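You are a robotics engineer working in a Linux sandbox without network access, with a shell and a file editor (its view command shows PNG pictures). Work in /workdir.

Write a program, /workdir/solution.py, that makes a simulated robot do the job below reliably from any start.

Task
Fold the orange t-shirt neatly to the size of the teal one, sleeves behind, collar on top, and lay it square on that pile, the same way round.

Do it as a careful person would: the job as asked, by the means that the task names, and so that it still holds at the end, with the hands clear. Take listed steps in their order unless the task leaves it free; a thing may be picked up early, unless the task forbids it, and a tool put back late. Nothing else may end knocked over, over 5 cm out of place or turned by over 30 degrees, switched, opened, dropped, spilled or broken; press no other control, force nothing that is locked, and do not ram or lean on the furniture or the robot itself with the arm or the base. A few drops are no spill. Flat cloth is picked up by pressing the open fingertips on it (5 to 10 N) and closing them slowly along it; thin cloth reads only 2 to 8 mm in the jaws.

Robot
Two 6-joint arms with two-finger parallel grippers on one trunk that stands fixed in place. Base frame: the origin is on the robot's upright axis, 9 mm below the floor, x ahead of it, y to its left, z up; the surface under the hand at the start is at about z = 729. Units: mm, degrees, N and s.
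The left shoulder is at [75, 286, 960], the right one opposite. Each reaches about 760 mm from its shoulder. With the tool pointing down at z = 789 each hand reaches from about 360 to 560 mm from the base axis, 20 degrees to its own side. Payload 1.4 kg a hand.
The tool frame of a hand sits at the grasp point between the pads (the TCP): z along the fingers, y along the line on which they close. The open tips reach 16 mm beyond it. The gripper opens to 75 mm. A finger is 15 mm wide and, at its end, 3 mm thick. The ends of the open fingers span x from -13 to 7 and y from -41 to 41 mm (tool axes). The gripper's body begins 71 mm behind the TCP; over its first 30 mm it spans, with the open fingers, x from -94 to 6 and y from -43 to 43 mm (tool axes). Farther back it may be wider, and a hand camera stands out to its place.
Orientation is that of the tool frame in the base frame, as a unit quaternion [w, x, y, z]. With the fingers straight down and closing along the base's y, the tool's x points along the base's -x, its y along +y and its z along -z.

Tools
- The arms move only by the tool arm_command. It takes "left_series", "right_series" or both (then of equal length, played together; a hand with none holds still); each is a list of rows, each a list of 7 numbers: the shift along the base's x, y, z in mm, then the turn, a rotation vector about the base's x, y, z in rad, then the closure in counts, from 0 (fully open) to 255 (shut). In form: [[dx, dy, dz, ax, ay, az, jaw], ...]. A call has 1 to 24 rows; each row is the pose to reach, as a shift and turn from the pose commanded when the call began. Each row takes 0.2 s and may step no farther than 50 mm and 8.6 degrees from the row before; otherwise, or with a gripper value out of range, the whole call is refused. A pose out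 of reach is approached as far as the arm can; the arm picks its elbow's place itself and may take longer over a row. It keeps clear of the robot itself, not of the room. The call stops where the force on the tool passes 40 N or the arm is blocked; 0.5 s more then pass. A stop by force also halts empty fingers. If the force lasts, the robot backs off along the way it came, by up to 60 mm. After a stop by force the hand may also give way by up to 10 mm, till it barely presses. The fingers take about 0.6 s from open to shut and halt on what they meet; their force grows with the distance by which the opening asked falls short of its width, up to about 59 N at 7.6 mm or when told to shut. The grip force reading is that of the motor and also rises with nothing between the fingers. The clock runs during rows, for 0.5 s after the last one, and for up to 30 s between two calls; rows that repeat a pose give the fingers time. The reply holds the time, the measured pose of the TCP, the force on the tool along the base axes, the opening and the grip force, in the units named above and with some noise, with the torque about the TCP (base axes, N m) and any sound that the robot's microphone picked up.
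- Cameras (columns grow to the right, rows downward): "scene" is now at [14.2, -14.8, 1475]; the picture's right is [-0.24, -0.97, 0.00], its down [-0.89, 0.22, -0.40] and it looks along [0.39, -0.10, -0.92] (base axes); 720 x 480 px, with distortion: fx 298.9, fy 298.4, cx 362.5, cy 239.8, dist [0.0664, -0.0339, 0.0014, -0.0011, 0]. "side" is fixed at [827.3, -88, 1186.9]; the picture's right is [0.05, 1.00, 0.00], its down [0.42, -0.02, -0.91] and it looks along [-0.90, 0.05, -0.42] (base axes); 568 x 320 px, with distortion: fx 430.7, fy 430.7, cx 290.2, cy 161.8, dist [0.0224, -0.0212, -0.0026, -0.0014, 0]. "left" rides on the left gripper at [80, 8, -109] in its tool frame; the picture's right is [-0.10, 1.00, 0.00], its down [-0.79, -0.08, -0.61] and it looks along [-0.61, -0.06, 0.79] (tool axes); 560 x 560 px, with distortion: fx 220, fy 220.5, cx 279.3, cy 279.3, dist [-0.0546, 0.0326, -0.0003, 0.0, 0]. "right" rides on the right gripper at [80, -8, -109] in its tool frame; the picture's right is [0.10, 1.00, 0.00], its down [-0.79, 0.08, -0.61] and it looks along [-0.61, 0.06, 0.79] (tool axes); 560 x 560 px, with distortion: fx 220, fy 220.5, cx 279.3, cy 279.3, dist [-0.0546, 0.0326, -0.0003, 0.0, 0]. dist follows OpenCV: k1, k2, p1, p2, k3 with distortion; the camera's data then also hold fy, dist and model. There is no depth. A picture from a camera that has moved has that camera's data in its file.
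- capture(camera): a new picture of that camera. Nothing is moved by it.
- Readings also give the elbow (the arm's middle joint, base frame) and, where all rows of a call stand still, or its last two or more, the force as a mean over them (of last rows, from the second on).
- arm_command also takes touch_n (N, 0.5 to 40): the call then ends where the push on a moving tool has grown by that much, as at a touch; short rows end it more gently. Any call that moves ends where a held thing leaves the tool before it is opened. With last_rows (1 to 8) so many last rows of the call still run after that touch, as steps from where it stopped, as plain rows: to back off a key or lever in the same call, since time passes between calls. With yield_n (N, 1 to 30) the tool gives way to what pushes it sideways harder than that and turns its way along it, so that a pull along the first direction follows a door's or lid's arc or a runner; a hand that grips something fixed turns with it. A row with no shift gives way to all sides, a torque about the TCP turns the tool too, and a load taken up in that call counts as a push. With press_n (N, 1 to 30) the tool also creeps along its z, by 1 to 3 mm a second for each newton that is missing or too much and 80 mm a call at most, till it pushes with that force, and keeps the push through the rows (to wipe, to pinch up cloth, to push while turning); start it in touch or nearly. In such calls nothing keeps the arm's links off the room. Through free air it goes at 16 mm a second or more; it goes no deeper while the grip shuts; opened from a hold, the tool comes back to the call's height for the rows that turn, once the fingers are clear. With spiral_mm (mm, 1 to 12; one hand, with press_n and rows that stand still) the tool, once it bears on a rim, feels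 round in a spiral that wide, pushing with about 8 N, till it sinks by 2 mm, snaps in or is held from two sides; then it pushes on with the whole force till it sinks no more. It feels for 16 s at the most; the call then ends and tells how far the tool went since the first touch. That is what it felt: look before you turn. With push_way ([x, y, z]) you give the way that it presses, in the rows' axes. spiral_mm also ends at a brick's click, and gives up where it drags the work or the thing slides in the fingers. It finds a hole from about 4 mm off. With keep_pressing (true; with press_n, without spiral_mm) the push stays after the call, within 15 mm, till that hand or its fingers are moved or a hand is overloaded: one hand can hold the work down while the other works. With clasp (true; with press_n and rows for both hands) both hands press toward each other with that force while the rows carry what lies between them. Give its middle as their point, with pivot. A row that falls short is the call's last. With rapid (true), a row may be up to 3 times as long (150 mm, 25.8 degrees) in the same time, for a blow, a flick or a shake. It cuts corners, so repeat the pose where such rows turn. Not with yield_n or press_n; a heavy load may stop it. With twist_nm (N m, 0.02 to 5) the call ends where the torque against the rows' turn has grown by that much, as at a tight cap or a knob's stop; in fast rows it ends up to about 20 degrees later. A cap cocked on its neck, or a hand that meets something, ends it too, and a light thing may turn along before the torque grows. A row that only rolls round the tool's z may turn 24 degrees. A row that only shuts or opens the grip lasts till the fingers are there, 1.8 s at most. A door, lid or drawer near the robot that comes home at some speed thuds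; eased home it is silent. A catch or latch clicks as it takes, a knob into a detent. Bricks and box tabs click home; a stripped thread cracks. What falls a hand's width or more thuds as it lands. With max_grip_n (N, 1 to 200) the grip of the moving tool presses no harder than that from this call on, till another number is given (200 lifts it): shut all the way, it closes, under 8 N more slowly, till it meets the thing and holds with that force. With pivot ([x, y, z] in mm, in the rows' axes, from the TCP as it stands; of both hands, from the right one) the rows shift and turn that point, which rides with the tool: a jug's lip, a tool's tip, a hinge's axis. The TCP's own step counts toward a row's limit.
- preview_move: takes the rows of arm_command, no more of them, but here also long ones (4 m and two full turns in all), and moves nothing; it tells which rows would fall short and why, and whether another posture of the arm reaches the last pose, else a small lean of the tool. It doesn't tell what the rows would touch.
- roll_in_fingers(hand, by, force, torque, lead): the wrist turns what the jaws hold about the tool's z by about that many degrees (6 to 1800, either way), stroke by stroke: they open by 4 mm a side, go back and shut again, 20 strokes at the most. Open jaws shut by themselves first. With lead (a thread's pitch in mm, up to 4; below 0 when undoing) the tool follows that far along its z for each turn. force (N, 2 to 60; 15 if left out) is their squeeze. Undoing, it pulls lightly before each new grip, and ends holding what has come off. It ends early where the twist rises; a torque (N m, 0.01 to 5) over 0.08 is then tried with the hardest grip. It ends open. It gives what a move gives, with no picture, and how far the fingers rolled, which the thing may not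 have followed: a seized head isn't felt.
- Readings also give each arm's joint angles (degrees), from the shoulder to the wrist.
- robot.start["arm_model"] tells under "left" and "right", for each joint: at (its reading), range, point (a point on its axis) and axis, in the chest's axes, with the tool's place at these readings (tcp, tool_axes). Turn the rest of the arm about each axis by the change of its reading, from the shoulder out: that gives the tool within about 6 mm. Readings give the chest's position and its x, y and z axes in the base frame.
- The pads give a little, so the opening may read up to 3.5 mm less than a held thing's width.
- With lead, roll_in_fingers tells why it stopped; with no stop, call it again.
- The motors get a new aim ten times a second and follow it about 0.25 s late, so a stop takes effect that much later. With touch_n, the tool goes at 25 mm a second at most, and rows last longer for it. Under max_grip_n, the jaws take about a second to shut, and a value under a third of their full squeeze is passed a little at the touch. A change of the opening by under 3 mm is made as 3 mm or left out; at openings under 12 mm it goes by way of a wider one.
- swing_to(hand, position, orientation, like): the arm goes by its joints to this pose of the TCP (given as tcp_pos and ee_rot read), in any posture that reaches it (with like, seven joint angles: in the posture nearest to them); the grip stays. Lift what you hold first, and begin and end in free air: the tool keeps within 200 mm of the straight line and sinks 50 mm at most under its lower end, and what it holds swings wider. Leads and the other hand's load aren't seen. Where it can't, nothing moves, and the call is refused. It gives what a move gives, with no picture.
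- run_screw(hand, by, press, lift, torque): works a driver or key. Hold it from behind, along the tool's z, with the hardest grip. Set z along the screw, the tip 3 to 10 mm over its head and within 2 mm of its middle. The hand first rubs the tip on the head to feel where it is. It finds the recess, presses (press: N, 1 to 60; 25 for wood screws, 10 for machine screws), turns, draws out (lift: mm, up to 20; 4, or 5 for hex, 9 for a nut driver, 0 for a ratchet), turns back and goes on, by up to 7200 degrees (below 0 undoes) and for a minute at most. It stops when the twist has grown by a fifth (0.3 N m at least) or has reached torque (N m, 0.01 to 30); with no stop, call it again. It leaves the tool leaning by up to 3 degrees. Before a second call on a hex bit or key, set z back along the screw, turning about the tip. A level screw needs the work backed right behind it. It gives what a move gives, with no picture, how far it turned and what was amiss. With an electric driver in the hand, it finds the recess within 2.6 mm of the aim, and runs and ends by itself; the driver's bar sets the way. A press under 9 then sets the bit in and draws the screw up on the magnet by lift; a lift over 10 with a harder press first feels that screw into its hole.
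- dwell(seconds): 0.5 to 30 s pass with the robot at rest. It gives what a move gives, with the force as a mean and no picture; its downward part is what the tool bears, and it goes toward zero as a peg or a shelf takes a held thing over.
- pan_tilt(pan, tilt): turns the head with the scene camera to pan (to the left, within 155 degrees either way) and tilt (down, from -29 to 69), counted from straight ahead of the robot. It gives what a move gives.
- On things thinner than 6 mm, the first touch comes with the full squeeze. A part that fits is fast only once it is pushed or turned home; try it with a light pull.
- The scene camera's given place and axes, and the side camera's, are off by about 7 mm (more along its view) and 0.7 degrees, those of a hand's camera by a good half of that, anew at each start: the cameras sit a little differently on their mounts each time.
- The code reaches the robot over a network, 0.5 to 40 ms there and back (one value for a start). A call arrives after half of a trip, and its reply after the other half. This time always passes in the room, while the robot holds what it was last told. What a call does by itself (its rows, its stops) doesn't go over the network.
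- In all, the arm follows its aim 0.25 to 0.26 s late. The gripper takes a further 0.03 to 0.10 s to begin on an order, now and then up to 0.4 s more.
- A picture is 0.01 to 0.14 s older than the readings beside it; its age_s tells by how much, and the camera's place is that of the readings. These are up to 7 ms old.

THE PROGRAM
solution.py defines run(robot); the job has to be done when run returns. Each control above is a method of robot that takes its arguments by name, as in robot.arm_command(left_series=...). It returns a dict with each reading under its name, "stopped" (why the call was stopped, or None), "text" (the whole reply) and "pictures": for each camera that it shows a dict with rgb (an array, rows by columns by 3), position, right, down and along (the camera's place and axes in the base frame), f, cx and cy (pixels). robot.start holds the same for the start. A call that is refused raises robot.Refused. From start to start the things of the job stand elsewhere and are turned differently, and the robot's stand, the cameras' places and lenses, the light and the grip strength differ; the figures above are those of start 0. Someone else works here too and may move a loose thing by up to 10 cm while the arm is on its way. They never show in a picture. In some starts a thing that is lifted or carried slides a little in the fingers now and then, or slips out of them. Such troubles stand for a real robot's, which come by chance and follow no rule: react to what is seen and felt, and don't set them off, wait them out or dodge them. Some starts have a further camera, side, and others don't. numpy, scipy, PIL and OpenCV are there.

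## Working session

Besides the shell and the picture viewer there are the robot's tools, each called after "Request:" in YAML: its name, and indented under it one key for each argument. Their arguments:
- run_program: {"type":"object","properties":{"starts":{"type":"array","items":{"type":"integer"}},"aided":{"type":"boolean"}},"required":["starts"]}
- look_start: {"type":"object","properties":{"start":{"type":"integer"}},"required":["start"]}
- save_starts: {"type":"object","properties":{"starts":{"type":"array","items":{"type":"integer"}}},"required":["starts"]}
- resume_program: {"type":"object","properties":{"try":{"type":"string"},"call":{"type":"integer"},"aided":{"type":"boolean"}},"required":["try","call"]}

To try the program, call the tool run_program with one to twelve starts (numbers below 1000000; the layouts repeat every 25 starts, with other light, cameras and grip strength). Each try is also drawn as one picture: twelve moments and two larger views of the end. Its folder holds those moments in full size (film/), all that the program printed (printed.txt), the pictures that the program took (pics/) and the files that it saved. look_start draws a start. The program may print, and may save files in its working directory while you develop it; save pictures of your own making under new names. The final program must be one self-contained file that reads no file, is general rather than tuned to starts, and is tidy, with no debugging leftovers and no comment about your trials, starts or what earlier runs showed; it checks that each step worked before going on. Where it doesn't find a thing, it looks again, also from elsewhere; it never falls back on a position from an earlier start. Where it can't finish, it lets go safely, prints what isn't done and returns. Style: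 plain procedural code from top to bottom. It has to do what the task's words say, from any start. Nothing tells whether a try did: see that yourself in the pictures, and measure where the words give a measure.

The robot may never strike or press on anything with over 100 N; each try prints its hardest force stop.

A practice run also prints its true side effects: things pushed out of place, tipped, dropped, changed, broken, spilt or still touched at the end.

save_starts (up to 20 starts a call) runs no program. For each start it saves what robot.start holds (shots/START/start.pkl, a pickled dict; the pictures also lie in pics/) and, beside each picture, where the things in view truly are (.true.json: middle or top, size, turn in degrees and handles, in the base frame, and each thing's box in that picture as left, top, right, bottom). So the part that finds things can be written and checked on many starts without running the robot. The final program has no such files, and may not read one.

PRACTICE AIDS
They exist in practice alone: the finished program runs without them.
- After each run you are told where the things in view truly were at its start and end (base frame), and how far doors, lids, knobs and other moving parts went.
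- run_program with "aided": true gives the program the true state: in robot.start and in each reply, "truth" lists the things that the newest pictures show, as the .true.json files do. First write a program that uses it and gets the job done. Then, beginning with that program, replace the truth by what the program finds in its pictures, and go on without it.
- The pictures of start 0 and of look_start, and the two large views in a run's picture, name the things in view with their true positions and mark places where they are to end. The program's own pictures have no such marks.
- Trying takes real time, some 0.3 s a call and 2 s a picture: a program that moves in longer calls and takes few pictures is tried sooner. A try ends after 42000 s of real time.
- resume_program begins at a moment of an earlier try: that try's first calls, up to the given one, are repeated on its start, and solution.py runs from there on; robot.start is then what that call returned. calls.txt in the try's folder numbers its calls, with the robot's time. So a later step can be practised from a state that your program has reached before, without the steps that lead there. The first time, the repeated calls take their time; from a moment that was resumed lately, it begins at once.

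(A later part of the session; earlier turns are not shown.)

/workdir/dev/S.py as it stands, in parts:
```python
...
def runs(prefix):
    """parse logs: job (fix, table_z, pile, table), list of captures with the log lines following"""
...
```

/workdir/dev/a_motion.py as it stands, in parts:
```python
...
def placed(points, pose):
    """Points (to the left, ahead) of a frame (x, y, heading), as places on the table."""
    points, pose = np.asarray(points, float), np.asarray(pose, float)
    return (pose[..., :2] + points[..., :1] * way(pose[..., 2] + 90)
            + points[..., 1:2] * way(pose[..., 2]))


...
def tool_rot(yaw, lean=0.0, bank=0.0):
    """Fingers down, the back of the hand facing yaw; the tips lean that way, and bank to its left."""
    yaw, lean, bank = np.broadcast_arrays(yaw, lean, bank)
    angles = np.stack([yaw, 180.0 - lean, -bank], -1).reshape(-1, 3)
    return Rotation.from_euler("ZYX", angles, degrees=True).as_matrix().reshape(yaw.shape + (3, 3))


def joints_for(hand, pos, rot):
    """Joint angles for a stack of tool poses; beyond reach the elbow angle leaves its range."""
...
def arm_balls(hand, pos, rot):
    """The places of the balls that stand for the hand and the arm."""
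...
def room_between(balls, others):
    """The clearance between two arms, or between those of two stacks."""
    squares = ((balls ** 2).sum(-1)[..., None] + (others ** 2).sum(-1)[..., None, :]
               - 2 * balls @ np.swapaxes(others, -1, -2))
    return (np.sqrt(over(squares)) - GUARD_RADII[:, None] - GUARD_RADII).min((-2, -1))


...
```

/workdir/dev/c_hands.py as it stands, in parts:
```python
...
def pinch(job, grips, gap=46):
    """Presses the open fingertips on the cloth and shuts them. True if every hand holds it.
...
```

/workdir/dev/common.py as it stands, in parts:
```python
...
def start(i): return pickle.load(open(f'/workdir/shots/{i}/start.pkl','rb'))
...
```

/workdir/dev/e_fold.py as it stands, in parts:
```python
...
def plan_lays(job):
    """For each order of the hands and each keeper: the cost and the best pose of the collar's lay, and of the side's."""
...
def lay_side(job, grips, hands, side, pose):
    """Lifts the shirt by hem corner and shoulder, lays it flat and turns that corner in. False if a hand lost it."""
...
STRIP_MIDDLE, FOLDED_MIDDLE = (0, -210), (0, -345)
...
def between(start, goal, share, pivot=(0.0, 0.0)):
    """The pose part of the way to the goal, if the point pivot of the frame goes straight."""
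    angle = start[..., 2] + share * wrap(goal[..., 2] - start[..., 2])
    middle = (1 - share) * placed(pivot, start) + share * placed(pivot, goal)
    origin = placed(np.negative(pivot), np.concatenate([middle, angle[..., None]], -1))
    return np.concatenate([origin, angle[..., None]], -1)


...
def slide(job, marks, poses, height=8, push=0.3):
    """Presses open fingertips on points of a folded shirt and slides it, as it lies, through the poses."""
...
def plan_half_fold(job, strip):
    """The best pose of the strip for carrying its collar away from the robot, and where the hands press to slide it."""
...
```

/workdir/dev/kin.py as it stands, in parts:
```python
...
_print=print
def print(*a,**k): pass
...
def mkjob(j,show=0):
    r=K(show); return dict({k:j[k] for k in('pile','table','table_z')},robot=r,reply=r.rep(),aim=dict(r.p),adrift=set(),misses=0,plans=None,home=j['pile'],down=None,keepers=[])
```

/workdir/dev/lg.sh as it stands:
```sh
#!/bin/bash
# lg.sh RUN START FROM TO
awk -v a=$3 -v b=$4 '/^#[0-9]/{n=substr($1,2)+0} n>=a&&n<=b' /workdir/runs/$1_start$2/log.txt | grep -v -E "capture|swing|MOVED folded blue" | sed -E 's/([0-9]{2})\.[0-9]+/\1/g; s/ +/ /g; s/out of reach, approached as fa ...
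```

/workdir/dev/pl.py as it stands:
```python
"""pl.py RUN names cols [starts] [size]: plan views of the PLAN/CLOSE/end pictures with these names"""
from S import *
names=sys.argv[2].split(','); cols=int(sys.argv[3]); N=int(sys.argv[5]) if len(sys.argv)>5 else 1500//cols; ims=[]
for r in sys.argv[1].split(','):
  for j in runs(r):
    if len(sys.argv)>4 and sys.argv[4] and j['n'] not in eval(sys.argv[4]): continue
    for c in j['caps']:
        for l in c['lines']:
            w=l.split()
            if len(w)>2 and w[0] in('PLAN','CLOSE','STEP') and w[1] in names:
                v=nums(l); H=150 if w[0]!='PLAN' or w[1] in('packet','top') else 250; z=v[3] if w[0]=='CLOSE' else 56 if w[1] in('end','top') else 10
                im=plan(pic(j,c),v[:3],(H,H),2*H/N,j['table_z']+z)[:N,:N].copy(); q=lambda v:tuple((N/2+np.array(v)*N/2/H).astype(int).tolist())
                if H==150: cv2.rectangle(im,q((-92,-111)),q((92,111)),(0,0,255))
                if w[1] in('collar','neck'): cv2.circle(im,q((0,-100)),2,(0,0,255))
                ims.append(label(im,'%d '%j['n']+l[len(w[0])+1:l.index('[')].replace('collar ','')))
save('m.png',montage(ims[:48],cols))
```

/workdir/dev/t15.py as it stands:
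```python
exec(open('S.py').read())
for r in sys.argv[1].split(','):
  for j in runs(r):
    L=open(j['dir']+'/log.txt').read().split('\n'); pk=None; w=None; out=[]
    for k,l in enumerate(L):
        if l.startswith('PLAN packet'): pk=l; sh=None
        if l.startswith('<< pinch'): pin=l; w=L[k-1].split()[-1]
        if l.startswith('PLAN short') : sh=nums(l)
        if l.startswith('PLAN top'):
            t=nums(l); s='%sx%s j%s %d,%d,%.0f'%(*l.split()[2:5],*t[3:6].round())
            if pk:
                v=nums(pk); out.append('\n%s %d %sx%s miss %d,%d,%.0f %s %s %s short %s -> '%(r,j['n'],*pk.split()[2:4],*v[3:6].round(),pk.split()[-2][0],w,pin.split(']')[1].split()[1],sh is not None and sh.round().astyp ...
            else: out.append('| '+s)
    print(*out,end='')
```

Request:
run_program:
  starts: [466,469,470,471,454,455,457,464,465,468,472,459]
  aided: true

```text
start 466: the program ran to its end; ended at 411 s after 187 calls; force stops 0; side effects: none; picture: runs/076_start466/film.png
truly, at the start (base frame, mm): orange t-shirt middle [381.0, 139.0, 753.0], its own corners (two of the hem, then the upper outer ends) [[349.0, 122.0, 725.0], [396.0, 119.0, 725.0], [451.0, 79.0, 725.0], [338.0, 224.0, 725.0]], the middle of its top edge [433.0, 179.0, 725.0], 21% lying open
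truly, at the end (base frame, mm): orange t-shirt middle [680.0, -15.0, 777.0], its own corners (two of the hem, then the upper outer ends) [[754.0, 55.0, 773.0], [785.0, 17.0, 779.0], [664.0, -32.0, 772.0], [712.0, -54.0, 787.0]], the middle of its top edge [777.0, 19.0, 780.0], 26% lying open

start 469: the program ran to its end; ended at 432 s after 227 calls; force stops 0; side effects: none; picture: runs/076_start469/film.png
truly, at the start (base frame, mm): orange t-shirt middle [436.0, 367.0, 745.0], its own corners (two of the hem, then the upper outer ends) [[419.0, 335.0, 717.0], [460.0, 359.0, 717.0], [527.0, 356.0, 716.0], [354.0, 415.0, 716.0]], the middle of its top edge [458.0, 429.0, 717.0], 21% lying open
truly, at the end (base frame, mm): orange t-shirt middle [539.0, 310.0, 723.0], its own corners (two of the hem, then the upper outer ends) [[376.0, 150.0, 717.0], [603.0, 95.0, 731.0], [551.0, 341.0, 717.0], [373.0, 501.0, 723.0]], the middle of its top edge [628.0, 470.0, 717.0], 70% lying open

start 470: the program ran to its end; ended at 413 s after 185 calls; force stops 0; side effects: none; picture: runs/076_start470/film.png
truly, at the start (base frame, mm): orange t-shirt middle [311.0, 167.0, 748.0], its own corners (two of the hem, then the upper outer ends) [[299.0, 132.0, 720.0], [335.0, 162.0, 720.0], [402.0, 169.0, 719.0], [222.0, 201.0, 719.0]], the middle of its top edge [322.0, 231.0, 720.0], 21% lying open; folded teal t-shirt middle [661.0, 78.0, 749.0], turned -55.0 degrees; folded blue t-shirt middle [657.0, 78.0, 728.0], turned -58.0 degrees
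truly, at the end (base frame, mm): orange t-shirt middle [647.0, 64.0, 770.0], its own corners (two of the hem, then the upper outer ends) [[697.0, 140.0, 765.0], [725.0, 112.0, 769.0], [643.0, 95.0, 764.0], [677.0, 47.0, 774.0]], the middle of its top edge [748.0, 124.0, 761.0], 29% lying open

start 471: the program ran to its end; ended at 369 s after 184 calls; force stops 0; side effects: none; picture: runs/076_start471/film.png
truly, at the start (base frame, mm): orange t-shirt middle [434.0, 268.0, 753.0], its own corners (two of the hem, then the upper outer ends) [[398.0, 275.0, 725.0], [433.0, 244.0, 725.0], [451.0, 179.0, 724.0], [453.0, 362.0, 724.0]], the middle of its top edge [499.0, 268.0, 725.0], 21% lying open; folded teal t-shirt middle [458.0, -170.0, 754.0], turned -94.0 degrees; folded blue t-shirt middle [457.0, -169.0, 733.0], turned -96.0 degrees
truly, at the end (base frame, mm): orange t-shirt middle [466.0, -160.0, 776.0], its own corners (two of the hem, then the upper outer ends) [[532.0, -160.0, 778.0], [542.0, -176.0, 776.0], [500.0, -120.0, 774.0], [479.0, -200.0, 782.0]], the middle of its top edge [580.0, -174.0, 749.0], 28% lying open

start 454: the program ran to its end; ended at 336 s after 166 calls; force stops 0; side effects: none; picture: runs/076_start454/film.png
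truly, at the start (base frame, mm): orange t-shirt middle [403.0, -93.0, 756.0], its own corners (two of the hem, then the upper outer ends) [[369.0, -105.0, 728.0], [415.0, -114.0, 728.0], [464.0, -161.0, 727.0], [373.0, -3.0, 727.0]], the middle of its top edge [460.0, -60.0, 728.0], 21% lying open; folded teal t-shirt middle [494.0, -526.0, 757.0], turned -108.0 degrees; folded blue t-shirt middle [492.0, -520.0, 736.0], turned -110.0 degrees
truly, at the end (base frame, mm): orange t-shirt middle [482.0, -526.0, 779.0], its own corners (two of the hem, then the upper outer ends) [[600.0, -481.0, 772.0], [566.0, -584.0, 777.0], [472.0, -474.0, 772.0], [475.0, -559.0, 786.0]], the middle of its top edge [590.0, -558.0, 772.0], 28% lying open; folded teal t-shirt middle [494.0, -526.0, 757.0], turned -108.0 degrees; folded blue t-shirt middle [492.0, -520.0, 736.0], turned -110.0 degrees

start 455: the program ran to its end; ended at 492 s after 256 calls; force stops 0; side effects: none; picture: runs/076_start455/film.png
truly, at the start (base frame, mm): orange t-shirt middle [486.0, 25.0, 743.0], its own corners (two of the hem, then the upper outer ends) [[449.0, 22.0, 715.0], [492.0, 2.0, 715.0], [528.0, -56.0, 715.0], [478.0, 120.0, 715.0]], the middle of its top edge [548.0, 43.0, 715.0], 21% lying open; folded teal t-shirt middle [432.0, -363.0, 745.0], turned -82.0 degrees; folded blue t-shirt middle [432.0, -357.0, 723.0], turned -84.0 degrees
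truly, at the end (base frame, mm): orange t-shirt middle [426.0, -369.0, 767.0], its own corners (two of the hem, then the upper outer ends) [[542.0, -334.0, 766.0], [515.0, -377.0, 760.0], [439.0, -341.0, 767.0], [380.0, -380.0, 765.0]], the middle of its top edge [531.0, -323.0, 776.0], 27% lying open; folded teal t-shirt middle [431.0, -363.0, 745.0], turned -82.0 degrees; folded blue t-shirt middle [432.0, -357.0, 723.0], turned -84.0 degrees

start 457: the program ran to its end; ended at 327 s after 160 calls; force stops 0; side effects: none; picture: runs/076_start457/film.png
truly, at the start (base frame, mm): orange t-shirt middle [420.0, 0.0, 755.0], its own corners (two of the hem, then the upper outer ends) [[386.0, -14.0, 727.0], [433.0, -20.0, 727.0], [484.0, -64.0, 727.0], [384.0, 89.0, 727.0]], the middle of its top edge [474.0, 36.0, 727.0], 21% lying open; folded teal t-shirt middle [418.0, -330.0, 757.0], turned -67.0 degrees; folded blue t-shirt middle [414.0, -331.0, 735.0], turned -69.0 degrees
truly, at the end (base frame, mm): orange t-shirt middle [419.0, -332.0, 778.0], its own corners (two of the hem, then the upper outer ends) [[482.0, -281.0, 773.0], [518.0, -310.0, 779.0], [405.0, -273.0, 776.0], [463.0, -375.0, 783.0]], the middle of its top edge [531.0, -308.0, 775.0], 27% lying open; folded teal t-shirt middle [417.0, -330.0, 757.0], turned -67.0 degrees; folded blue t-shirt middle [414.0, -331.0, 735.0], turned -69.0 degrees

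start 464: the program ran to its end; ended at 314 s after 166 calls; force stops 0; side effects: none; picture: runs/076_start464/film.png
truly, at the start (base frame, mm): orange t-shirt middle [299.0, -94.0, 756.0], its own corners (two of the hem, then the upper outer ends) [[263.0, -103.0, 727.0], [309.0, -116.0, 727.0], [353.0, -168.0, 727.0], [276.0, -1.0, 727.0]], the middle of its top edge [358.0, -67.0, 727.0], 21% lying open; folded teal t-shirt middle [442.0, -596.0, 757.0], turned -65.0 degrees; folded blue t-shirt middle [439.0, -596.0, 735.0], turned -68.0 degrees
truly, at the end (base frame, mm): orange t-shirt middle [444.0, -596.0, 780.0], its own corners (two of the hem, then the upper outer ends) [[522.0, -533.0, 779.0], [521.0, -588.0, 772.0], [455.0, -534.0, 794.0], [399.0, -599.0, 773.0]], the middle of its top edge [544.0, -550.0, 769.0], 27% lying open; folded teal t-shirt middle [442.0, -596.0, 757.0], turned -65.0 degrees; folded blue t-shirt middle [439.0, -596.0, 735.0], turned -68.0 degrees

start 465: the program ran to its end; ended at 304 s after 157 calls; force stops 0; side effects: none; picture: runs/076_start465/film.png
truly, at the start (base frame, mm): orange t-shirt middle [423.0, -165.0, 740.0], its own corners (two of the hem, then the upper outer ends) [[391.0, -181.0, 712.0], [438.0, -184.0, 712.0], [492.0, -225.0, 711.0], [382.0, -79.0, 711.0]], the middle of its top edge [476.0, -125.0, 711.0], 21% lying open
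truly, at the end (base frame, mm): orange t-shirt middle [495.0, -623.0, 764.0], its own corners (two of the hem, then the upper outer ends) [[562.0, -557.0, 760.0], [565.0, -610.0, 763.0], [505.0, -574.0, 773.0], [465.0, -562.0, 762.0]], the middle of its top edge [586.0, -556.0, 754.0], 27% lying open; folded teal t-shirt middle [515.0, -638.0, 741.0], turned -61.0 degrees; folded blue t-shirt middle [510.0, -639.0, 720.0], turned -63.0 degrees

start 468: the program ran to its end; ended at 568 s after 283 calls; force stops 0; side effects: none; picture: runs/076_start468/film.png
truly, at the start (base frame, mm): orange t-shirt middle [439.0, 54.0, 756.0], its own corners (two of the hem, then the upper outer ends) [[402.0, 52.0, 728.0], [444.0, 30.0, 728.0], [477.0, -29.0, 727.0], [435.0, 150.0, 727.0]], the middle of its top edge [502.0, 69.0, 728.0], 21% lying open; folded teal t-shirt middle [450.0, -296.0, 757.0], turned -120.0 degrees; folded blue t-shirt middle [449.0, -287.0, 736.0], turned -123.0 degrees
truly, at the end (base frame, mm): orange t-shirt middle [448.0, -298.0, 780.0], its own corners (two of the hem, then the upper outer ends) [[526.0, -337.0, 775.0], [510.0, -367.0, 780.0], [433.0, -316.0, 781.0], [435.0, -343.0, 787.0]], the middle of its top edge [537.0, -373.0, 766.0], 27% lying open; folded teal t-shirt middle [450.0, -296.0, 757.0], turned -120.0 degrees; folded blue t-shirt middle [449.0, -287.0, 736.0], turned -123.0 degrees

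start 472: the program ran to its end; ended at 350 s after 178 calls; force stops 1, the hardest at 40 N; side effects: none; picture: runs/076_start472/film.png
truly, at the start (base frame, mm): orange t-shirt middle [414.0, -101.0, 751.0], its own corners (two of the hem, then the upper outer ends) [[377.0, -99.0, 723.0], [416.0, -125.0, 723.0], [442.0, -188.0, 722.0], [420.0, -6.0, 722.0]], the middle of its top edge [478.0, -93.0, 723.0], 21% lying open; folded teal t-shirt middle [489.0, -416.0, 752.0], turned -63.0 degrees; folded blue t-shirt middle [486.0, -417.0, 731.0], turned -65.0 degrees
truly, at the end (base frame, mm): orange t-shirt middle [489.0, -409.0, 776.0], its own corners (two of the hem, then the upper outer ends) [[544.0, -310.0, 774.0], [562.0, -371.0, 772.0], [477.0, -354.0, 791.0], [468.0, -357.0, 778.0]], the middle of its top edge [578.0, -354.0, 770.0], 25% lying open; folded teal t-shirt middle [489.0, -416.0, 752.0], turned -63.0 degrees; folded blue t-shirt middle [486.0, -417.0, 731.0], turned -65.0 degrees

start 459: the program ran to its end; ended at 408 s after 236 calls; force stops 0; side effects: none; picture: runs/076_start459/film.png
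truly, at the start (base frame, mm): orange t-shirt middle [504.0, 80.0, 754.0], its own corners (two of the hem, then the upper outer ends) [[478.0, 107.0, 726.0], [489.0, 61.0, 726.0], [466.0, -3.0, 725.0], [573.0, 145.0, 725.0]], the middle of its top edge [556.0, 42.0, 726.0], 21% lying open; folded teal t-shirt middle [261.0, -183.0, 755.0], turned -136.0 degrees; folded blue t-shirt middle [262.0, -180.0, 734.0], turned -138.0 degrees
truly, at the end (base frame, mm): orange t-shirt middle [544.0, 30.0, 731.0], its own corners (two of the hem, then the upper outer ends) [[364.0, 21.0, 726.0], [522.0, -225.0, 726.0], [379.0, 25.0, 733.0], [628.0, 101.0, 725.0]], the middle of its top edge [570.0, 192.0, 726.0], 51% lying open; folded teal t-shirt middle [261.0, -183.0, 755.0], turned -136.0 degrees; folded blue t-shirt middle [262.0, -180.0, 734.0], turned -138.0 degrees
```

```bash
cd /workdir/dev && python3 sum.py 076; python3 t15.py 076; echo; grep -h 'PLAN bow' ../runs/076_*/log.txt | cut -c9-14 | tr '\n' ' '; python3 pl.py 076 T 4 "" 300
```

```text
454 t336.1 make_room sp 413 HEM 257 (20 w99 m0.79) S1@67 side side S2@97 H4@109 sl sl sl sl T@140 UNNEAT push_home BAD:pile Not done: the t-shirt does not lie neatly on the pile.
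455 t491.8 make_room sp 401 HEM 282 (24 w93 m0.80) S1@65 side side S2@95 H4@107 BAD:half sp 426 low1 328 low1 435 HEM 278 (36 w106 m0.30) S1@160 side side S2@190 H4@202 sl sl sl T@228 NEAT push_home NEAT
457 t327.3 make_room sp 409 HEM 261 (18 w107 m0.74) S1@64 side !reach79 side S2@94 H4@106 sl sl sl T@132 NEAT push_home NEAT
459 t408.1 make_room sp 406 HEM 291 (13 w100 m0.79) S1@67 side HEM 333 low1 481 HEM 303 (137 w102 m0.23) (131 w88 m0.15) !reach139 sp 486 low2 380 HEM 270 (23 w99 m0.77) S1@185 side !reach200 side !reach211 set_down low1 422 Not done: the t-shirt is not folded.
464 t313.8 make_room sp 403 HEM 286 (29 w95 m0.83) S1@67 side side S2@97 H4@109 sl sl T@130 T@138 NEAT push_home NEAT
465 t303.7 make_room sp 399 !reach56 HEM 277 (22 w100 m0.87) S1@68 side side S2@98 H4@110 sl sl T@131 UNNEAT push_home BAD:pile Not done: the t-shirt does not lie neatly on the pile.
466 t410.5 make_room sl PM40:141 PM41:56 sp 409 !reach61 HEM 278 (18 w100 m0.81) S1@73 side side S2@103 H4@115 sl sl sl PM138:137 PM139:11 sl sl T@151 NEAT push_home PM179:117 PM180:31 NEAT
468 t567.9 make_room sp 405 HEM 276 (22 w101 m0.82) S1@64 side !reach79 side S2@94 H4@106 sl !reach108 !reach117 BAD:half sp 288 low1 376 low1 441 low1 434 HEM 286 (28 w104 m0.79) S1@190 side !reach205 side S2@220 H4@232 sl sl T@254 NEAT push_home NEAT
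469 t431.8 make_room draw_nearer low1 298 low1 302 low1 473 HEM 284 (79 w75 m0.23) (75 w75 m0.27) S1@106 side sp 479 low1 432 PM151:7 PM152:8 HEM 281 (77 w76 m0.18) (64 w80 m0.20) S1@170 side PM182:18 low2 479 sp 353 PM219:3 Not done: the t-shirt is not folded.
470 t412.9 make_room sl PM40:144 PM41:67 sl PM45:48 PM46:4 sp 413 HEM 278 (19 w101 m0.80) S1@78 side side S2@108 H4@120 sl sl sl PM143:149 PM144:56 sl T@151 UNNEAT push_home PM179:130 PM180:55 BAD:pile Not done: the t-shirt does not lie neatly on the pile.
471 t368.5 make_room sp 444 HEM 280 (32 w97 m0.82) S1@68 side !reach83 side S2@98 H4@110 sl sl !reach124 miss !reach134 miss !reach147 sl T@156 NEAT push_home NEAT
472 t349.8 make_room sp 403 HEM 271 (21 w103 m0.84) S1@67 side side S2@97 H4@109 sl !stopped in row 1 (left hand): 119 miss sl sl sl T@150 NEAT push_home NEAT

076 454 196x216 miss -5,-2,3 r w7.4 lean24 short [-1 -3] -> 197x212 j6 9,-1,11 | 197x221 j6 7,-18,8
076 455 183x224 miss -1,-7,6 r w6.8 lean-0 short [ 0 -4] -> 193x217 j5 -8,9,0 | 192x226 j4 -4,-4,-1 | 192x225 j4 -4,-5,-2
076 457 193x220 miss -1,-1,2 r w6.1 lean-0 short [ 1 -3] -> 210x218 j6 4,13,2 | 207x226 j3 -1,8,5 | 207x226 j4 -1,8,4
076 464 184x221 miss 8,5,-4 r w6.3 lean14 short [-4 -3] -> 195x220 j4 -11,13,-1 | 194x224 j4 -5,9,-4 | 194x224 j4 -5,9,-5
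076 465 180x227 miss 0,0,1 r w6.6 lean26 short [-4 -3] -> 202x215 j4 11,-4,-0 | 200x220 j4 12,-4,-2
076 466 181x219 miss 1,2,1 r w6.1 lean42 short [-3 -4] -> 189x216 j3 8,17,6 | 189x224 j4 9,13,6 | 189x225 j5 7,16,6
076 468 182x233 miss 14,3,-1 r w5.5 lean26 short [-2 -4] -> 180x218 j4 -2,14,-5 | 182x227 j4 -3,10,-3 | 182x227 j4 -3,9,-3
076 470 197x220 miss 0,3,2 r w6.7 lean34 short [-3 -4] -> 207x214 j4 14,2,10 | 206x223 j4 14,-4,9
076 471 183x219 miss -3,-3,-1 r w6.5 lean25 short [-2 -6] -> 187x212 j6 10,14,4 | 188x221 j5 10,10,3 | 188x221 j5 11,10,3
076 472 180x211 miss 2,-1,6 r w5.7 lean0 short [-2 -2] -> 196x211 j3 10,10,7 | 195x216 j4 9,9,6 | 195x216 j4 9,9,5
 -0.0   1.0 [  -1.7   3.9 [  -0.6   12.0   13.5   1.8 [  6.7 [  -2.3  
```

View /workdir/tmp/m.png

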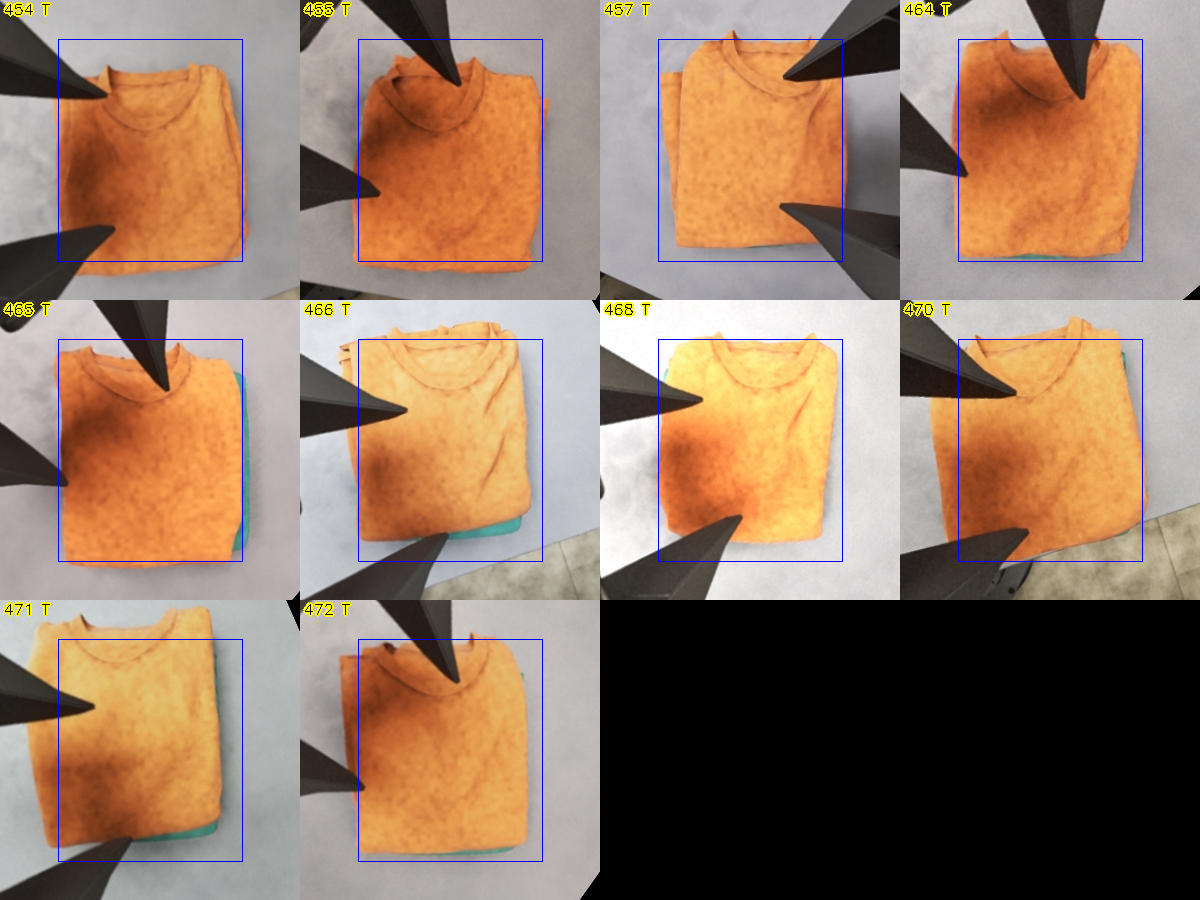

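```bash
cd /workdir/dev && for a in "468 106 119" "472 115 121" "471 123 125" "471 146 148" "459 209 212"; do echo == $a; ./lg.sh 076 $a | grep -v 'capture\|\[1[89]. 5' | cut -c1-330; done; grep -h '!!' ../runs/076_start{457,465,466}/log.txt | cut -c1-400; for s in 455 459; do grep 'PLAN S1\|PLAN face\|PLAN strip' ../runs/076_start$s/log.txt | cut -c1-130 | head -7; done;  python3 pl.py 076 S1,strip 10 "[455,459,468,469]" 155
```

```text
== 468 106 119
>> fold_in_half
PLAN strip 178 438 [570 146 71] [172 176 177 177 174 170 168 166 162]
>> slide
#108 t193 n12 | l [610 267 877] F[-7 0 -1] w75 | r [529 13 878] F[-4 -2 2] w75 !! right hand : row 12 (row 12: the arm can't take that pose from this posture; short by 25 mm and 1.0 degrees)
#109 t200 n24 | l [419 173 747] F[3 0 2] w74 | r [569 -48 752] F[-2 1 4] w75
#110 t205 n24 | l [301 18 859] F[ 0 1 -2] w75 | r [555 -42 864] F[6 2 0] w75
PLAN strip 183 445 [418 -10 162] [170 176 174 172 170 171 168 165 161]
#113 t212 n11 | l [266 111 871] F[-2 0 0] w43 | r [234 -38 880] F[ 1 -1 1] w43
#114 t213 n3 | l [266 110 762] F[-2 -1 2] w43 | r [236 -36 771] F[-1 -1 3] w43
#115 t214 n5 | l [266 110 746] F[-2 3 19] w44 | r [235 -31 749] F[-1 -2 10] w43
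#116 t220 n1 | l [278 100 746] F[-2 2 12] w4.0 | r [238 -28 749] F[-1 -1 6] w2.9
<< pinch l [262. 103.] yaw-110 lean25 r [227. -11.] yaw-60 lean-16 True
#117 t225 n21 | l [528 26 848] F[-4 2 -1] w4.0 | r [ 501 -114 865] F[-13 -2 -2] w2.9 !! right hand : row 15 (row 15: joint 4 at its end (1 is at the shoulder); short by 10 mm and 0.0 degrees)
#118 t226 n1 | l [530 25 854] F[-5 1 -1] w24 | r [ 506 -114 865] F[ 2 1 -1] w23
#119 t227 n4 | l [530 41 904] F[ 6 -2 1] w24 | r [ 490 -126 919] F[-4 0 -2] w23
== 472 115 121
PLAN strip 177 432 [ 438 -63 -166] [171 174 172 172 171 166 162 154 142]
#116 t218 n11 | l [240 -39 872] F[ 1 -1 0] w44 | r [ 275 -167 869] F[-1 0 1] w44
#117 t219 n3 | l [245 -38 760] F[-2 2 2] w44 | r [ 275 -166 758] F[-3 0 3] w44
#118 t221 n5 | l [244 -40 744] F[-2 5 22] w44 | r [ 274 -167 744] F[ 0 -7 18] w44
#119 t222 n1 | l [249 -48 748] F[0 3 4] w7.0 | r [ 269 -166 746] F[ 2 -1 0] w14 !! stopped in row 1 (left hand): the force on the tool passed its limit at 40 N (the readings are from after the stop); the commanded pose is now the 
#120 t224 n1 | l [251 -51 750] F[0 0 0] w39 | r [ 271 -166 746] F[1 0 1] w40
#121 t225 n5 | l [282 -29 889] F[-2 1 -2] w39 | r [ 291 -182 898] F[-1 0 -2] w40
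== 471 123 125
#123 t235 n4 | l [436 385 765] F[-2 0 1] w43 | r [340 301 767] F[0 1 1] w43
#124 t236 n5 | l [438 386 750] F[1 0 2] w43 | r [342 302 762] F[-2 -5 3] w43 !! right hand : row 2 (row 2: the arm is stretched; short by 6.0 mm and 1.0 degrees)
#125 t241 n1 | l [437 386 749] F[0 0 0] w0.0 | r [344 303 762] F[-1 0 3] w5.0
== 471 146 148
#146 t283 n22 | l [694 82 766] F[ 6 -1 0] w4.3 | r [608 4 776] F[-8 -3 2] w5.0
#147 t285 n1 | l [691 82 765] F[ 0 -1 0] w24 | r [611 5 775] F[-1 0 -1] w23 !! right hand : row 1 (row 1: the arm can't take that pose from this posture; short by 0.0 mm and 4.0 degrees)
#148 t287 n7 | l [721 47 777] F[ 5 -1 -3] w24 | r [630 -42 778] F[ 5 1 -4] w23
== 459 209 212
#209 t360 n9 | l [ 479 142 1060] F[ 1 1 -2] w3.3 | r [ 451 -230 1062] F[7 2 4] w3.6
#210 t362 n6 | l [ 257 134 1139] F[1 1 2] w3.3 | r [ 283 -242 1141] F[0 1 2] w3.6
#211 t365 n12 | l [566 158 832] F[-3 1 0] w3.3 | r [ 565 -218 866] F[-3 -1 -1] w3.6 !! right hand : row 7 (row 7: the arm can't take that pose from this posture; short by 51 mm and 6.0 degrees)
>> set_down
#212 t366 n1 | r [ 568 -217 871] F[-2 0 0] w39
#79 t131.1 arm_c n1 | l [674 176 748] F[ 6 -1 -2] w34.0 | r [ 561 -167  753] F[-2  0  2] w34.4 !! right hand out of reach, approached as far as the arm can: row 1 (row 1: the arm can't take that pose from this posture; short by 0.0 mm and 3.0 degrees)
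#56 t74.1 arm_c n1 | l [616  43 743] F[-4  1  0] w39.4 | r [ 650 -335  736] F[-1  1  2] w40.1 !! left hand out of reach, approached as far as the arm can: row 1 (row 1: the arm is stretched; short by 0.0 mm and 3.0 degrees)
#61 t108.3 arm_c n1 | l [674 456 758] F[-5  0  2] w40.0 | r [560  77 762] F[3 2 1] w40.3 !! right hand out of reach, approached as far as the arm can: row 1 (row 1: the arm can't take that pose from this posture; short by 0.0 mm and 3.0 degrees)
PLAN S1 11 [495.34  11.66  85.56] [126.59 117.28 115.33  87.25] [ 150.92 -425.36]
PLAN face 1 0.6370701
PLAN S1 13 [495.43  11.73  85.53] [126.28 117.16 115.23  87.23] [ 150.91 -425.47]
PLAN S1 34 [510.83  45.14  78.36] [90.42 90.77 91.46 95.28] [ 150.79 -417.72]
PLAN face -1 0.28392118
PLAN S1 33 [510.87  45.32  78.37] [90.83 90.77 91.46 95.26] [ 150.82 -417.9 ]
PLAN strip 211 429 [572.41  30.83  74.66] [163.14 168.93 167.53 169.46 167.   177.51 180.84 183.3  199.26]
PLAN S1 106 [ 480.05 -302.8    77.36] [120.65  91.25 -16.02 -72.98] [ 149.19 -196.39]
PLAN S1 106 [ 479.97 -302.88   77.39] [120.78  91.35 -13.99 -72.92] [ 149.12 -196.25]
PLAN S1 23 [523.9  -28.4   90.78] [126.07 127.26 122.44 105.99] [ 150.8  -422.39]
PLAN face 1 0.7627108
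PLAN S1 23 [524.16 -28.46  90.71] [125.62 126.9  122.15 105.92] [ 150.81 -422.43]
```

View /workdir/tmp/m.png

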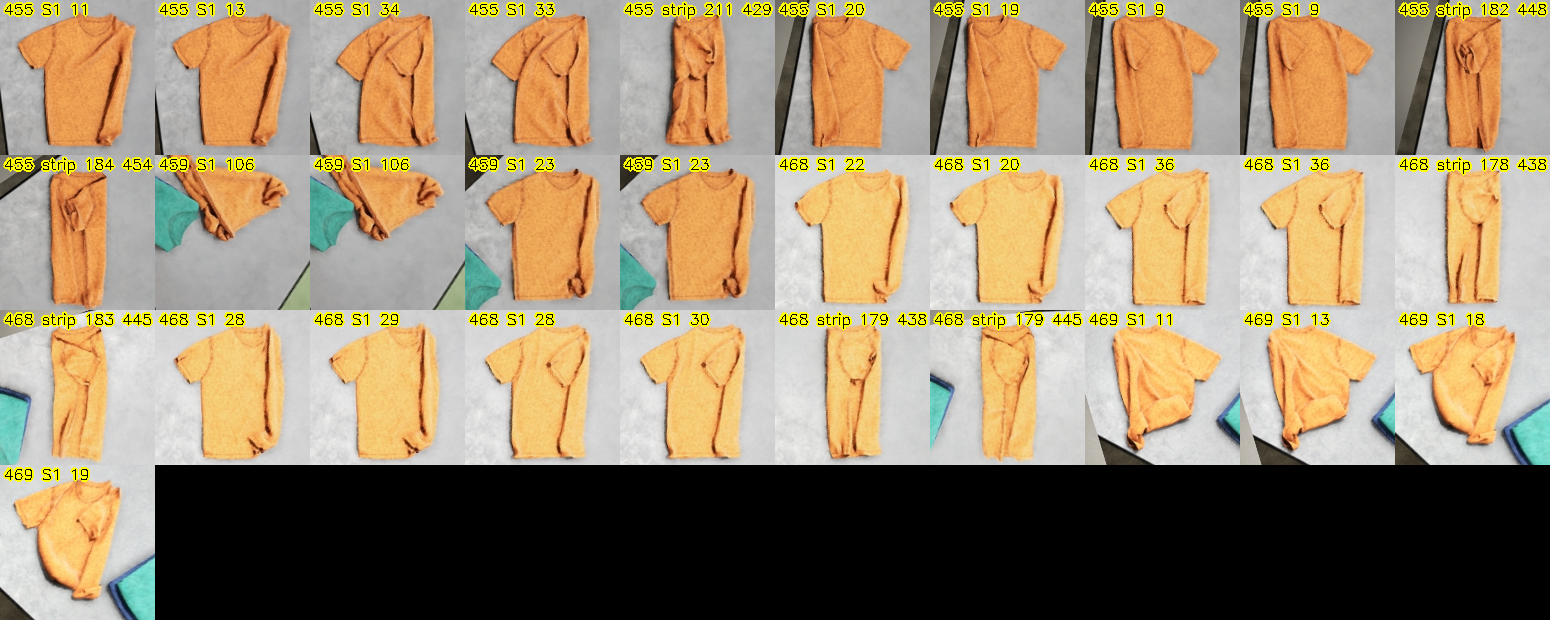

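```bash
cd /workdir/dev && grep -h '!!' ../runs/0{64,70,75,76}_*/log.txt | sed 's/.*!! //; s/ out of reach, approached as far as the arm can//; s/[0-9.]\+/N/g' | sort | uniq -c | sort -rn | cut -c1-200; grep -n 'pinch\|PLAN collar\|PLAN neck' ../runs/076_start459/log.txt | cut -c1-150 | sed -n '1,6p;12,22p'; ./lg.sh 076 459 76 81 | cut -c1-140; ./lg.sh 076 459 196 200 | cut -c1-240; python3 - <<'EOF'
import pickle,glob
s=pickle.load(open(sorted(glob.glob('/workdir/shots/*/start.pkl'))[0],'rb'))
print([j['range'] for j in s['arm_model']['right']['joints']] if 'joints' in s['arm_model']['right'] else s['arm_model']['right'])
EOF
cat kin.py
```

```text
     17 right hand: row N (row N: the arm can't take that pose from this posture; short by N mm and N degrees)
      4 right hand: row N (row N: the arm would meet the robot's body; short by N mm and N degrees)
      4 right hand: row N (row N: the arm is stretched; short by N mm and N degrees)
      3 stopped in row N (left hand): the force on the tool passed its limit at N N (the readings are from after the stop); the commanded pose is now the measured one
      2 right hand: row N (row N: joint N at its end (N is at the shoulder); short by N mm and N degrees)
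      2 left hand: row N (row N: the arm can't take that pose from this posture; short by N mm and N degrees)
      1 right hand: row N (row N: the arm would meet the other arm; short by N mm and N degrees)
      1 left hand: row N (row N: the arm would meet the other arm; short by N mm and N degrees)
      1 left hand: row N (row N: the arm is stretched; short by N mm and N degrees)
50:<< pinch r [458.  -2.] yaw-40 lean-5 l [562. 151.] yaw-70 lean10 True
76:<< pinch l [436. -44.] yaw-120 lean0 r [ 512. -316.] yaw-30 lean0 True
84:PLAN collar 13 w100 m0.79 [426.27  25.05   1.96] [ -8.54 -34.66] [560.  40.   5.] right
92:PLAN neck 25 w104 [419.08  -4.52  18.26] [ -9.14 -46.93]
97:<< pinch l [505. -80.] yaw15 lean35 True
118:<< pinch l [351.   1.] yaw-115 lean0 r [ 455. -303.] yaw-25 lean0 True
231:<< pinch l [589. 214.] yaw20 lean15 r [ 432. -115.] yaw-250 lean0 True
252:<< pinch l [482. 178.] yaw40 lean0 r [462. -86.] yaw-230 lean0 True
260:PLAN collar 23 w99 m0.77 [414.09  60.28   6.13] [ 34.88 -43.61] [560.  40.   5.] right
268:PLAN neck 36 w101 [392.77  12.18  29.24] [ 27.92 -77.83]
273:<< pinch l [487. -49.] yaw-150 lean-15 True
291:<< pinch r [ 457. -233.] yaw-45 lean0 l [483. 141.] yaw-90 lean0 True
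311:<< pinch r [412. -12.] yaw-235 lean0 True
#76 t106 n5 | l [499 -83 745] F[ 4 -6 7] w40
#77 t111 n1 | l [499 -80 742] F[0 0 8] w0.7
<< pinch l [505. -80.] yaw15 lean35 True
>> lay_side
#78 t114 n9 | l [ 489 -35 1058] F[ 1 -1 -1] w0.7 | r [ 270 -219 1064] F[ 0 0 -2] w3.3
#79 t116 n8 | l [ 254 129 1144] F[1 2 2] w0.7 | r [ 286 -243 1136] F[-2 -2 -5] w3.3
#80 t120 n12 | l [675 162 744] F[ 9 -2 -2] w0.7 | r [ 708 -206 755] F[-13 -2 2] w3.3
#81 t123 n13 | r [ 616 -216 754] F[11 2 -1] w3.3
#196 t329 n9 | l [ 481 1 1063] F[0 0 0] w2.3 | r [ 273 -223 1065] F[0 1 0] w3.3
#197 t332 n7 | l [ 260 128 1141] F[ 1 -3 4] w2.3 | r [ 290 -241 1136] F[-1 0 -3] w3.3
#198 t335 n12 | l [677 160 755] F[-5 0 1] w2.3 | r [ 712 -200 757] F[-7 0 3] w3.0
#199 t339 n17 | r [ 625 -206 755] F[ 8 2 -1] w3.0
#200 t341 n1 | l [678 162 755] F[ 4 -1 0] w34 | r [ 631 -199 757] F[-2 0 1] w34 !! right hand : row 1 (row 1: the arm can't take that pose from this posture; short by 0.0 mm and 4.0 degrees)
{'at': [24.17, 4.42, 0.0, 92.64, 83.08, 89.64, 24.24], 'range': [[-148.0, 173.0], [-88.0, 118.0], [0.0, 0.0], [2.0, 175.0], [-88.0, 88.0], [2.0, 178.0], [-118.0, 118.0]], 'point': [[60.0, -300.0, -40.9], [78.2, -291.8, 0.0], [78.2, -291.8, 0.0], [96.8, -283.5, 263.2], [325.4, -180.9, 292.6], [361.2, -164.8, 218.5], [325.0, -180.8, 183.3]], 'axis': [[0.0, 0.0, 1.0], [-0.4094, 0.9123, 0.0], [0.0, 0.0, 0.0], [-0.4094, 0.9123, 0.0], [-0.4094, 0.9123, 0.0], [-0.9123, -0.4094, 0.0025], [-0.0049, 0.0047, -1.0]], 'slides': [False, False, False, False, False, False, False], 'tcp': [280.4, -180.1, 52.5], 'tool_axes': [[-1.0, 0.0012, 0.0049], [0.0012, 1.0, 0.0047], [-0.0049, 0.0047, -1.0]]}
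"""kinematic robot for dry runs"""
exec(open('S.py').read())
_print=print
def print(*a,**k): pass
def ylb(R): y,p,b=Rotation.from_matrix(R@tool_rot(0).T).as_euler('ZYX',degrees=True); return np.round([y,-p,b]).astype(int)
class K:
    def __init__(r,show=0): r.p={h:(*pose_for(h,[SIDE[h]*62,0,100,70,0,0]),32) for h in HANDS}; r.show=show; r.log=[]
    def rep(r):
        d={'text':'','stopped':None,'clock':0}
        for h,(p,Rm,g) in r.p.items():
            x,y,z,w=Rotation.from_matrix(Rm).as_quat(); d.update({h+'_tcp_pos':p,h+'_ee_rot':[w,x,y,z],h+'_grip_width':max(g,7)})
        return d
    def arm_command(r,rapid=False,**k):
        e={}
        for h in HANDS:
            if h+'_series' in k:
                rows=np.array(k[h+'_series']); p,Rm,g=r.p[h]; Rs=Rotation.from_rotvec(rows[:,3:6]).as_matrix()@Rm; e[h]=(p+rows[:,:3],Rs)
                r.p[h]=(p+rows[-1,:3],Rs[-1],75*(1-rows[-1,6]/255))
                if r.show: _print(h[0],*['%s%s'%((p+rows[i,:3]).astype(int),ylb(Rs[i])) for i in range(len(rows))[::-r.show][::-1]])
        r.log.append(e); return r.rep()
def mkjob(j,show=0):
    r=K(show); return dict({k:j[k] for k in('pile','table','table_z')},robot=r,reply=r.rep(),aim=dict(r.p),adrift=set(),misses=0,plans=None,home=j['pile'],down=None,keepers=[])
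```

```bash
cd /workdir/dev && cat > t23.py <<'EOF'
exec(open('kin.py').read())
def show(job,calls,hand,ev=1):
    for e in job['robot'].log[calls]:
        if hand in e:
            J=joints_for(hand,*e[hand]); room=room_between(arm_balls('left',*e['left']),arm_balls('right',*e['right'])) if len(e)==2 else 0*J[:,0]
            _print(*['%s r%d'%(j.round().astype(int),r) for j,r in list(zip(J,room))[::-ev][::-1]],sep=' '); 
j=next(runs('076_start459')); job=mkjob(j)
grips={'right':(np.array([457.,-233]),tool_rot(-45)),'left':(np.array([483.,141]),tool_rot(-90))}
pinch(job,grips,42); job['robot'].log.clear()
pose=plan_lays(job)[1][('right','left'),'right'][1]; _print(pose)
lay_side(job,grips,('right','left'),1,pose); show(job,slice(1,4),'right')
j=next(runs('076_start468')); job=mkjob(j); strip=np.r_[placed([0,210],[570.,146,71.5]),71.5]
goal,marks=plan_half_fold(job,strip); slide(job,marks,np.array([between(strip, goal, share, STRIP_MIDDLE) for share in np.linspace(0, 1, 8)])); _print(468); show(job,slice(0,1),'right')
EOF
python3 t23.py; grep -h '!!' ../runs/0{64,70,75,76}_*/log.txt | grep -v 'short by 0.0 mm\|stopped\|body' | sed 's/ out of reach, approached as far as the arm can//; s/F\[[^]]*\]//g; s/the arm//; s/ \+/ /g' | cut -c1-190; grep -h -B1 '^<< pinch.*True' ../runs/0{64,70,75,76}_*/log.txt | grep -o 'w[01]\.[0-9]' | sort | uniq -c | tr '\n' ' '
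```

```text
[ 700.  -20. -175.]
[ 5 13 69 78  2 45] r218 [ 5  8 71 80  2 45] r220 [ 4 -4 83 73  3 44] r229 [ 4 -8 84 77  4 43] r234 [  4 -12  83  81   4  42] r238 [  3 -22  90  78   6  41] r252
[  4 -14  94  70   5  41] r245 [ 5 -4 95 63  4 42] r238 [ 5  8 91 59  3 42] r231 [ 5 22 82 58  3 42] r225 [ 5 38 68 62  2 42] r215 [ 6 59 40 72  1 42] r204 [ 5 67 35 64  1 47] r190 [ 5 63 56 33  2 47] r204 [ 5 71 45 36  2 47] r204 [ 5 70 54 22  2 47] r210 [ 5 77 40 28  2 47] r210 [ 5 76 47 15  2 48] r213
[ 5 74 49 15  2 48] r0 [ 5 73 50 15  2 48] r0 [ 5 72 51 15  2 48] r0 [ 5 71 52 15  2 48] r0 [ 5 75 37 33  2 47] r0 [ 5 70 45 30  2 47] r0 [ 5 65 53 26  2 47] r0 [ 5 70 39 42  2 47] r0 [ 5 65 50 37  2 47] r0 [ 5 73 34 52  1 47] r0 [ 6 69 44 46  1 47] r0 [ 6 67 52 41  1 47] r0 [ 6 66 57 36  1 47] r0
468
[-54   5  94  69  -1   4] r499 [-46  11  89  69  -2   8] r517 [-38  16  83  68  -3  13] r528 [-29  21  78  67  -4  17] r532 [-21  26  72  67  -5  21] r528 [-13  32  67  66  -6  25] r515 [-5 37 61 66 -7 30] r494 [ 3 42 56 65 -8 34] r466 [11 47 50 64 -9 38] r411 [ 19  53  45  64 -10  42] r293 [ 27  58  39  63 -11  46] r173 [ 36  63  34  62 -12  51] r59
#72 t121.0 arm_c n6 | l [ 675 165 1221] w3.3 | r [ 672 -126 1215] w3.6 !! right hand: row 6 (row 6: is stretched; short by 10.0 mm and 0.0 degrees)
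#177 t385.6 arm_c n24 | r [566 -98 828] w75.0 !! right hand: row 3 (row 3: joint 4 at its end (1 is at the shoulder); short by 19.0 mm and 2.0 degrees)
#79 t115.7 arm_c n9 | l [431 -6 878] w3.7 | r [ 618 -148 889] w3.5 !! right hand: row 5 (row 5: would meet the other arm; short by 12.0 mm and 7.0 degrees)
#161 t277.3 arm_c n3 | l [425 -36 838] w43.0 !! left hand: row 1 (row 1: would meet the other arm; short by 12.0 mm and 0.0 degrees)
#182 t317.9 arm_c n3 | l [370 442 794] w45.5 | r [536 138 815] w45.8 !! right hand: row 2 (row 2: is stretched; short by 31.0 mm and 4.0 degrees)
#48 t64.6 arm_c n5 | l [556 91 746] w50.0 | r [457 -79 742] w50.2 !! left hand: row 1 (row 1: can't take that pose from this posture; short by 4.0 mm and 3.0 degrees)
#170 t325.8 arm_c n5 | l [632 360 802] w45.9 | r [442 44 749] w45.6 !! left hand: row 1 (row 1: can't take that pose from this posture; short by 4.0 mm and 3.0 degrees)
#180 t340.6 arm_c n5 | l [625 357 747] w50.1 | r [446 42 757] w49.8 !! right hand: row 1 (row 1: can't take that pose from this posture; short by 4.0 mm and 3.0 degrees)
#111 t199.8 arm_c n13 | l [578 343 900] w75.0 | r [545 -22 889] w74.7 !! right hand: row 12 (row 12: can't take that pose from this posture; short by 11.0 mm and 1.0 degrees)
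#211 t365.2 arm_c n12 | l [566 158 832] w3.3 | r [ 565 -218 866] w3.6 !! right hand: row 7 (row 7: can't take that pose from this posture; short by 51.0 mm and 6.0 degrees)
#108 t193.1 arm_c n12 | l [610 267 877] w75.0 | r [529 13 878] w75.0 !! right hand: row 12 (row 12: can't take that pose from this posture; short by 25.0 mm and 1.0 degrees)
#117 t225.1 arm_c n21 | l [528 26 848] w4.0 | r [ 501 -114 865] w2.9 !! right hand: row 15 (row 15: joint 4 at its end (1 is at the shoulder); short by 10.0 mm and 0.0 degrees)
#124 t236.0 arm_c n5 | l [438 386 750] w43.6 | r [342 302 762] w43.9 !! right hand: row 2 (row 2: is stretched; short by 6.0 mm and 1.0 degrees)
#134 t255.7 arm_c n5 | l [432 385 750] w48.0 | r [335 299 760] w48.0 !! right hand: row 2 (row 2: is stretched; short by 6.0 mm and 2.0 degrees)
      1 w0.7       1 w0.9       1 w1.4       1 w1.5       3 w1.7       3 w1.8      11 w1.9 
```

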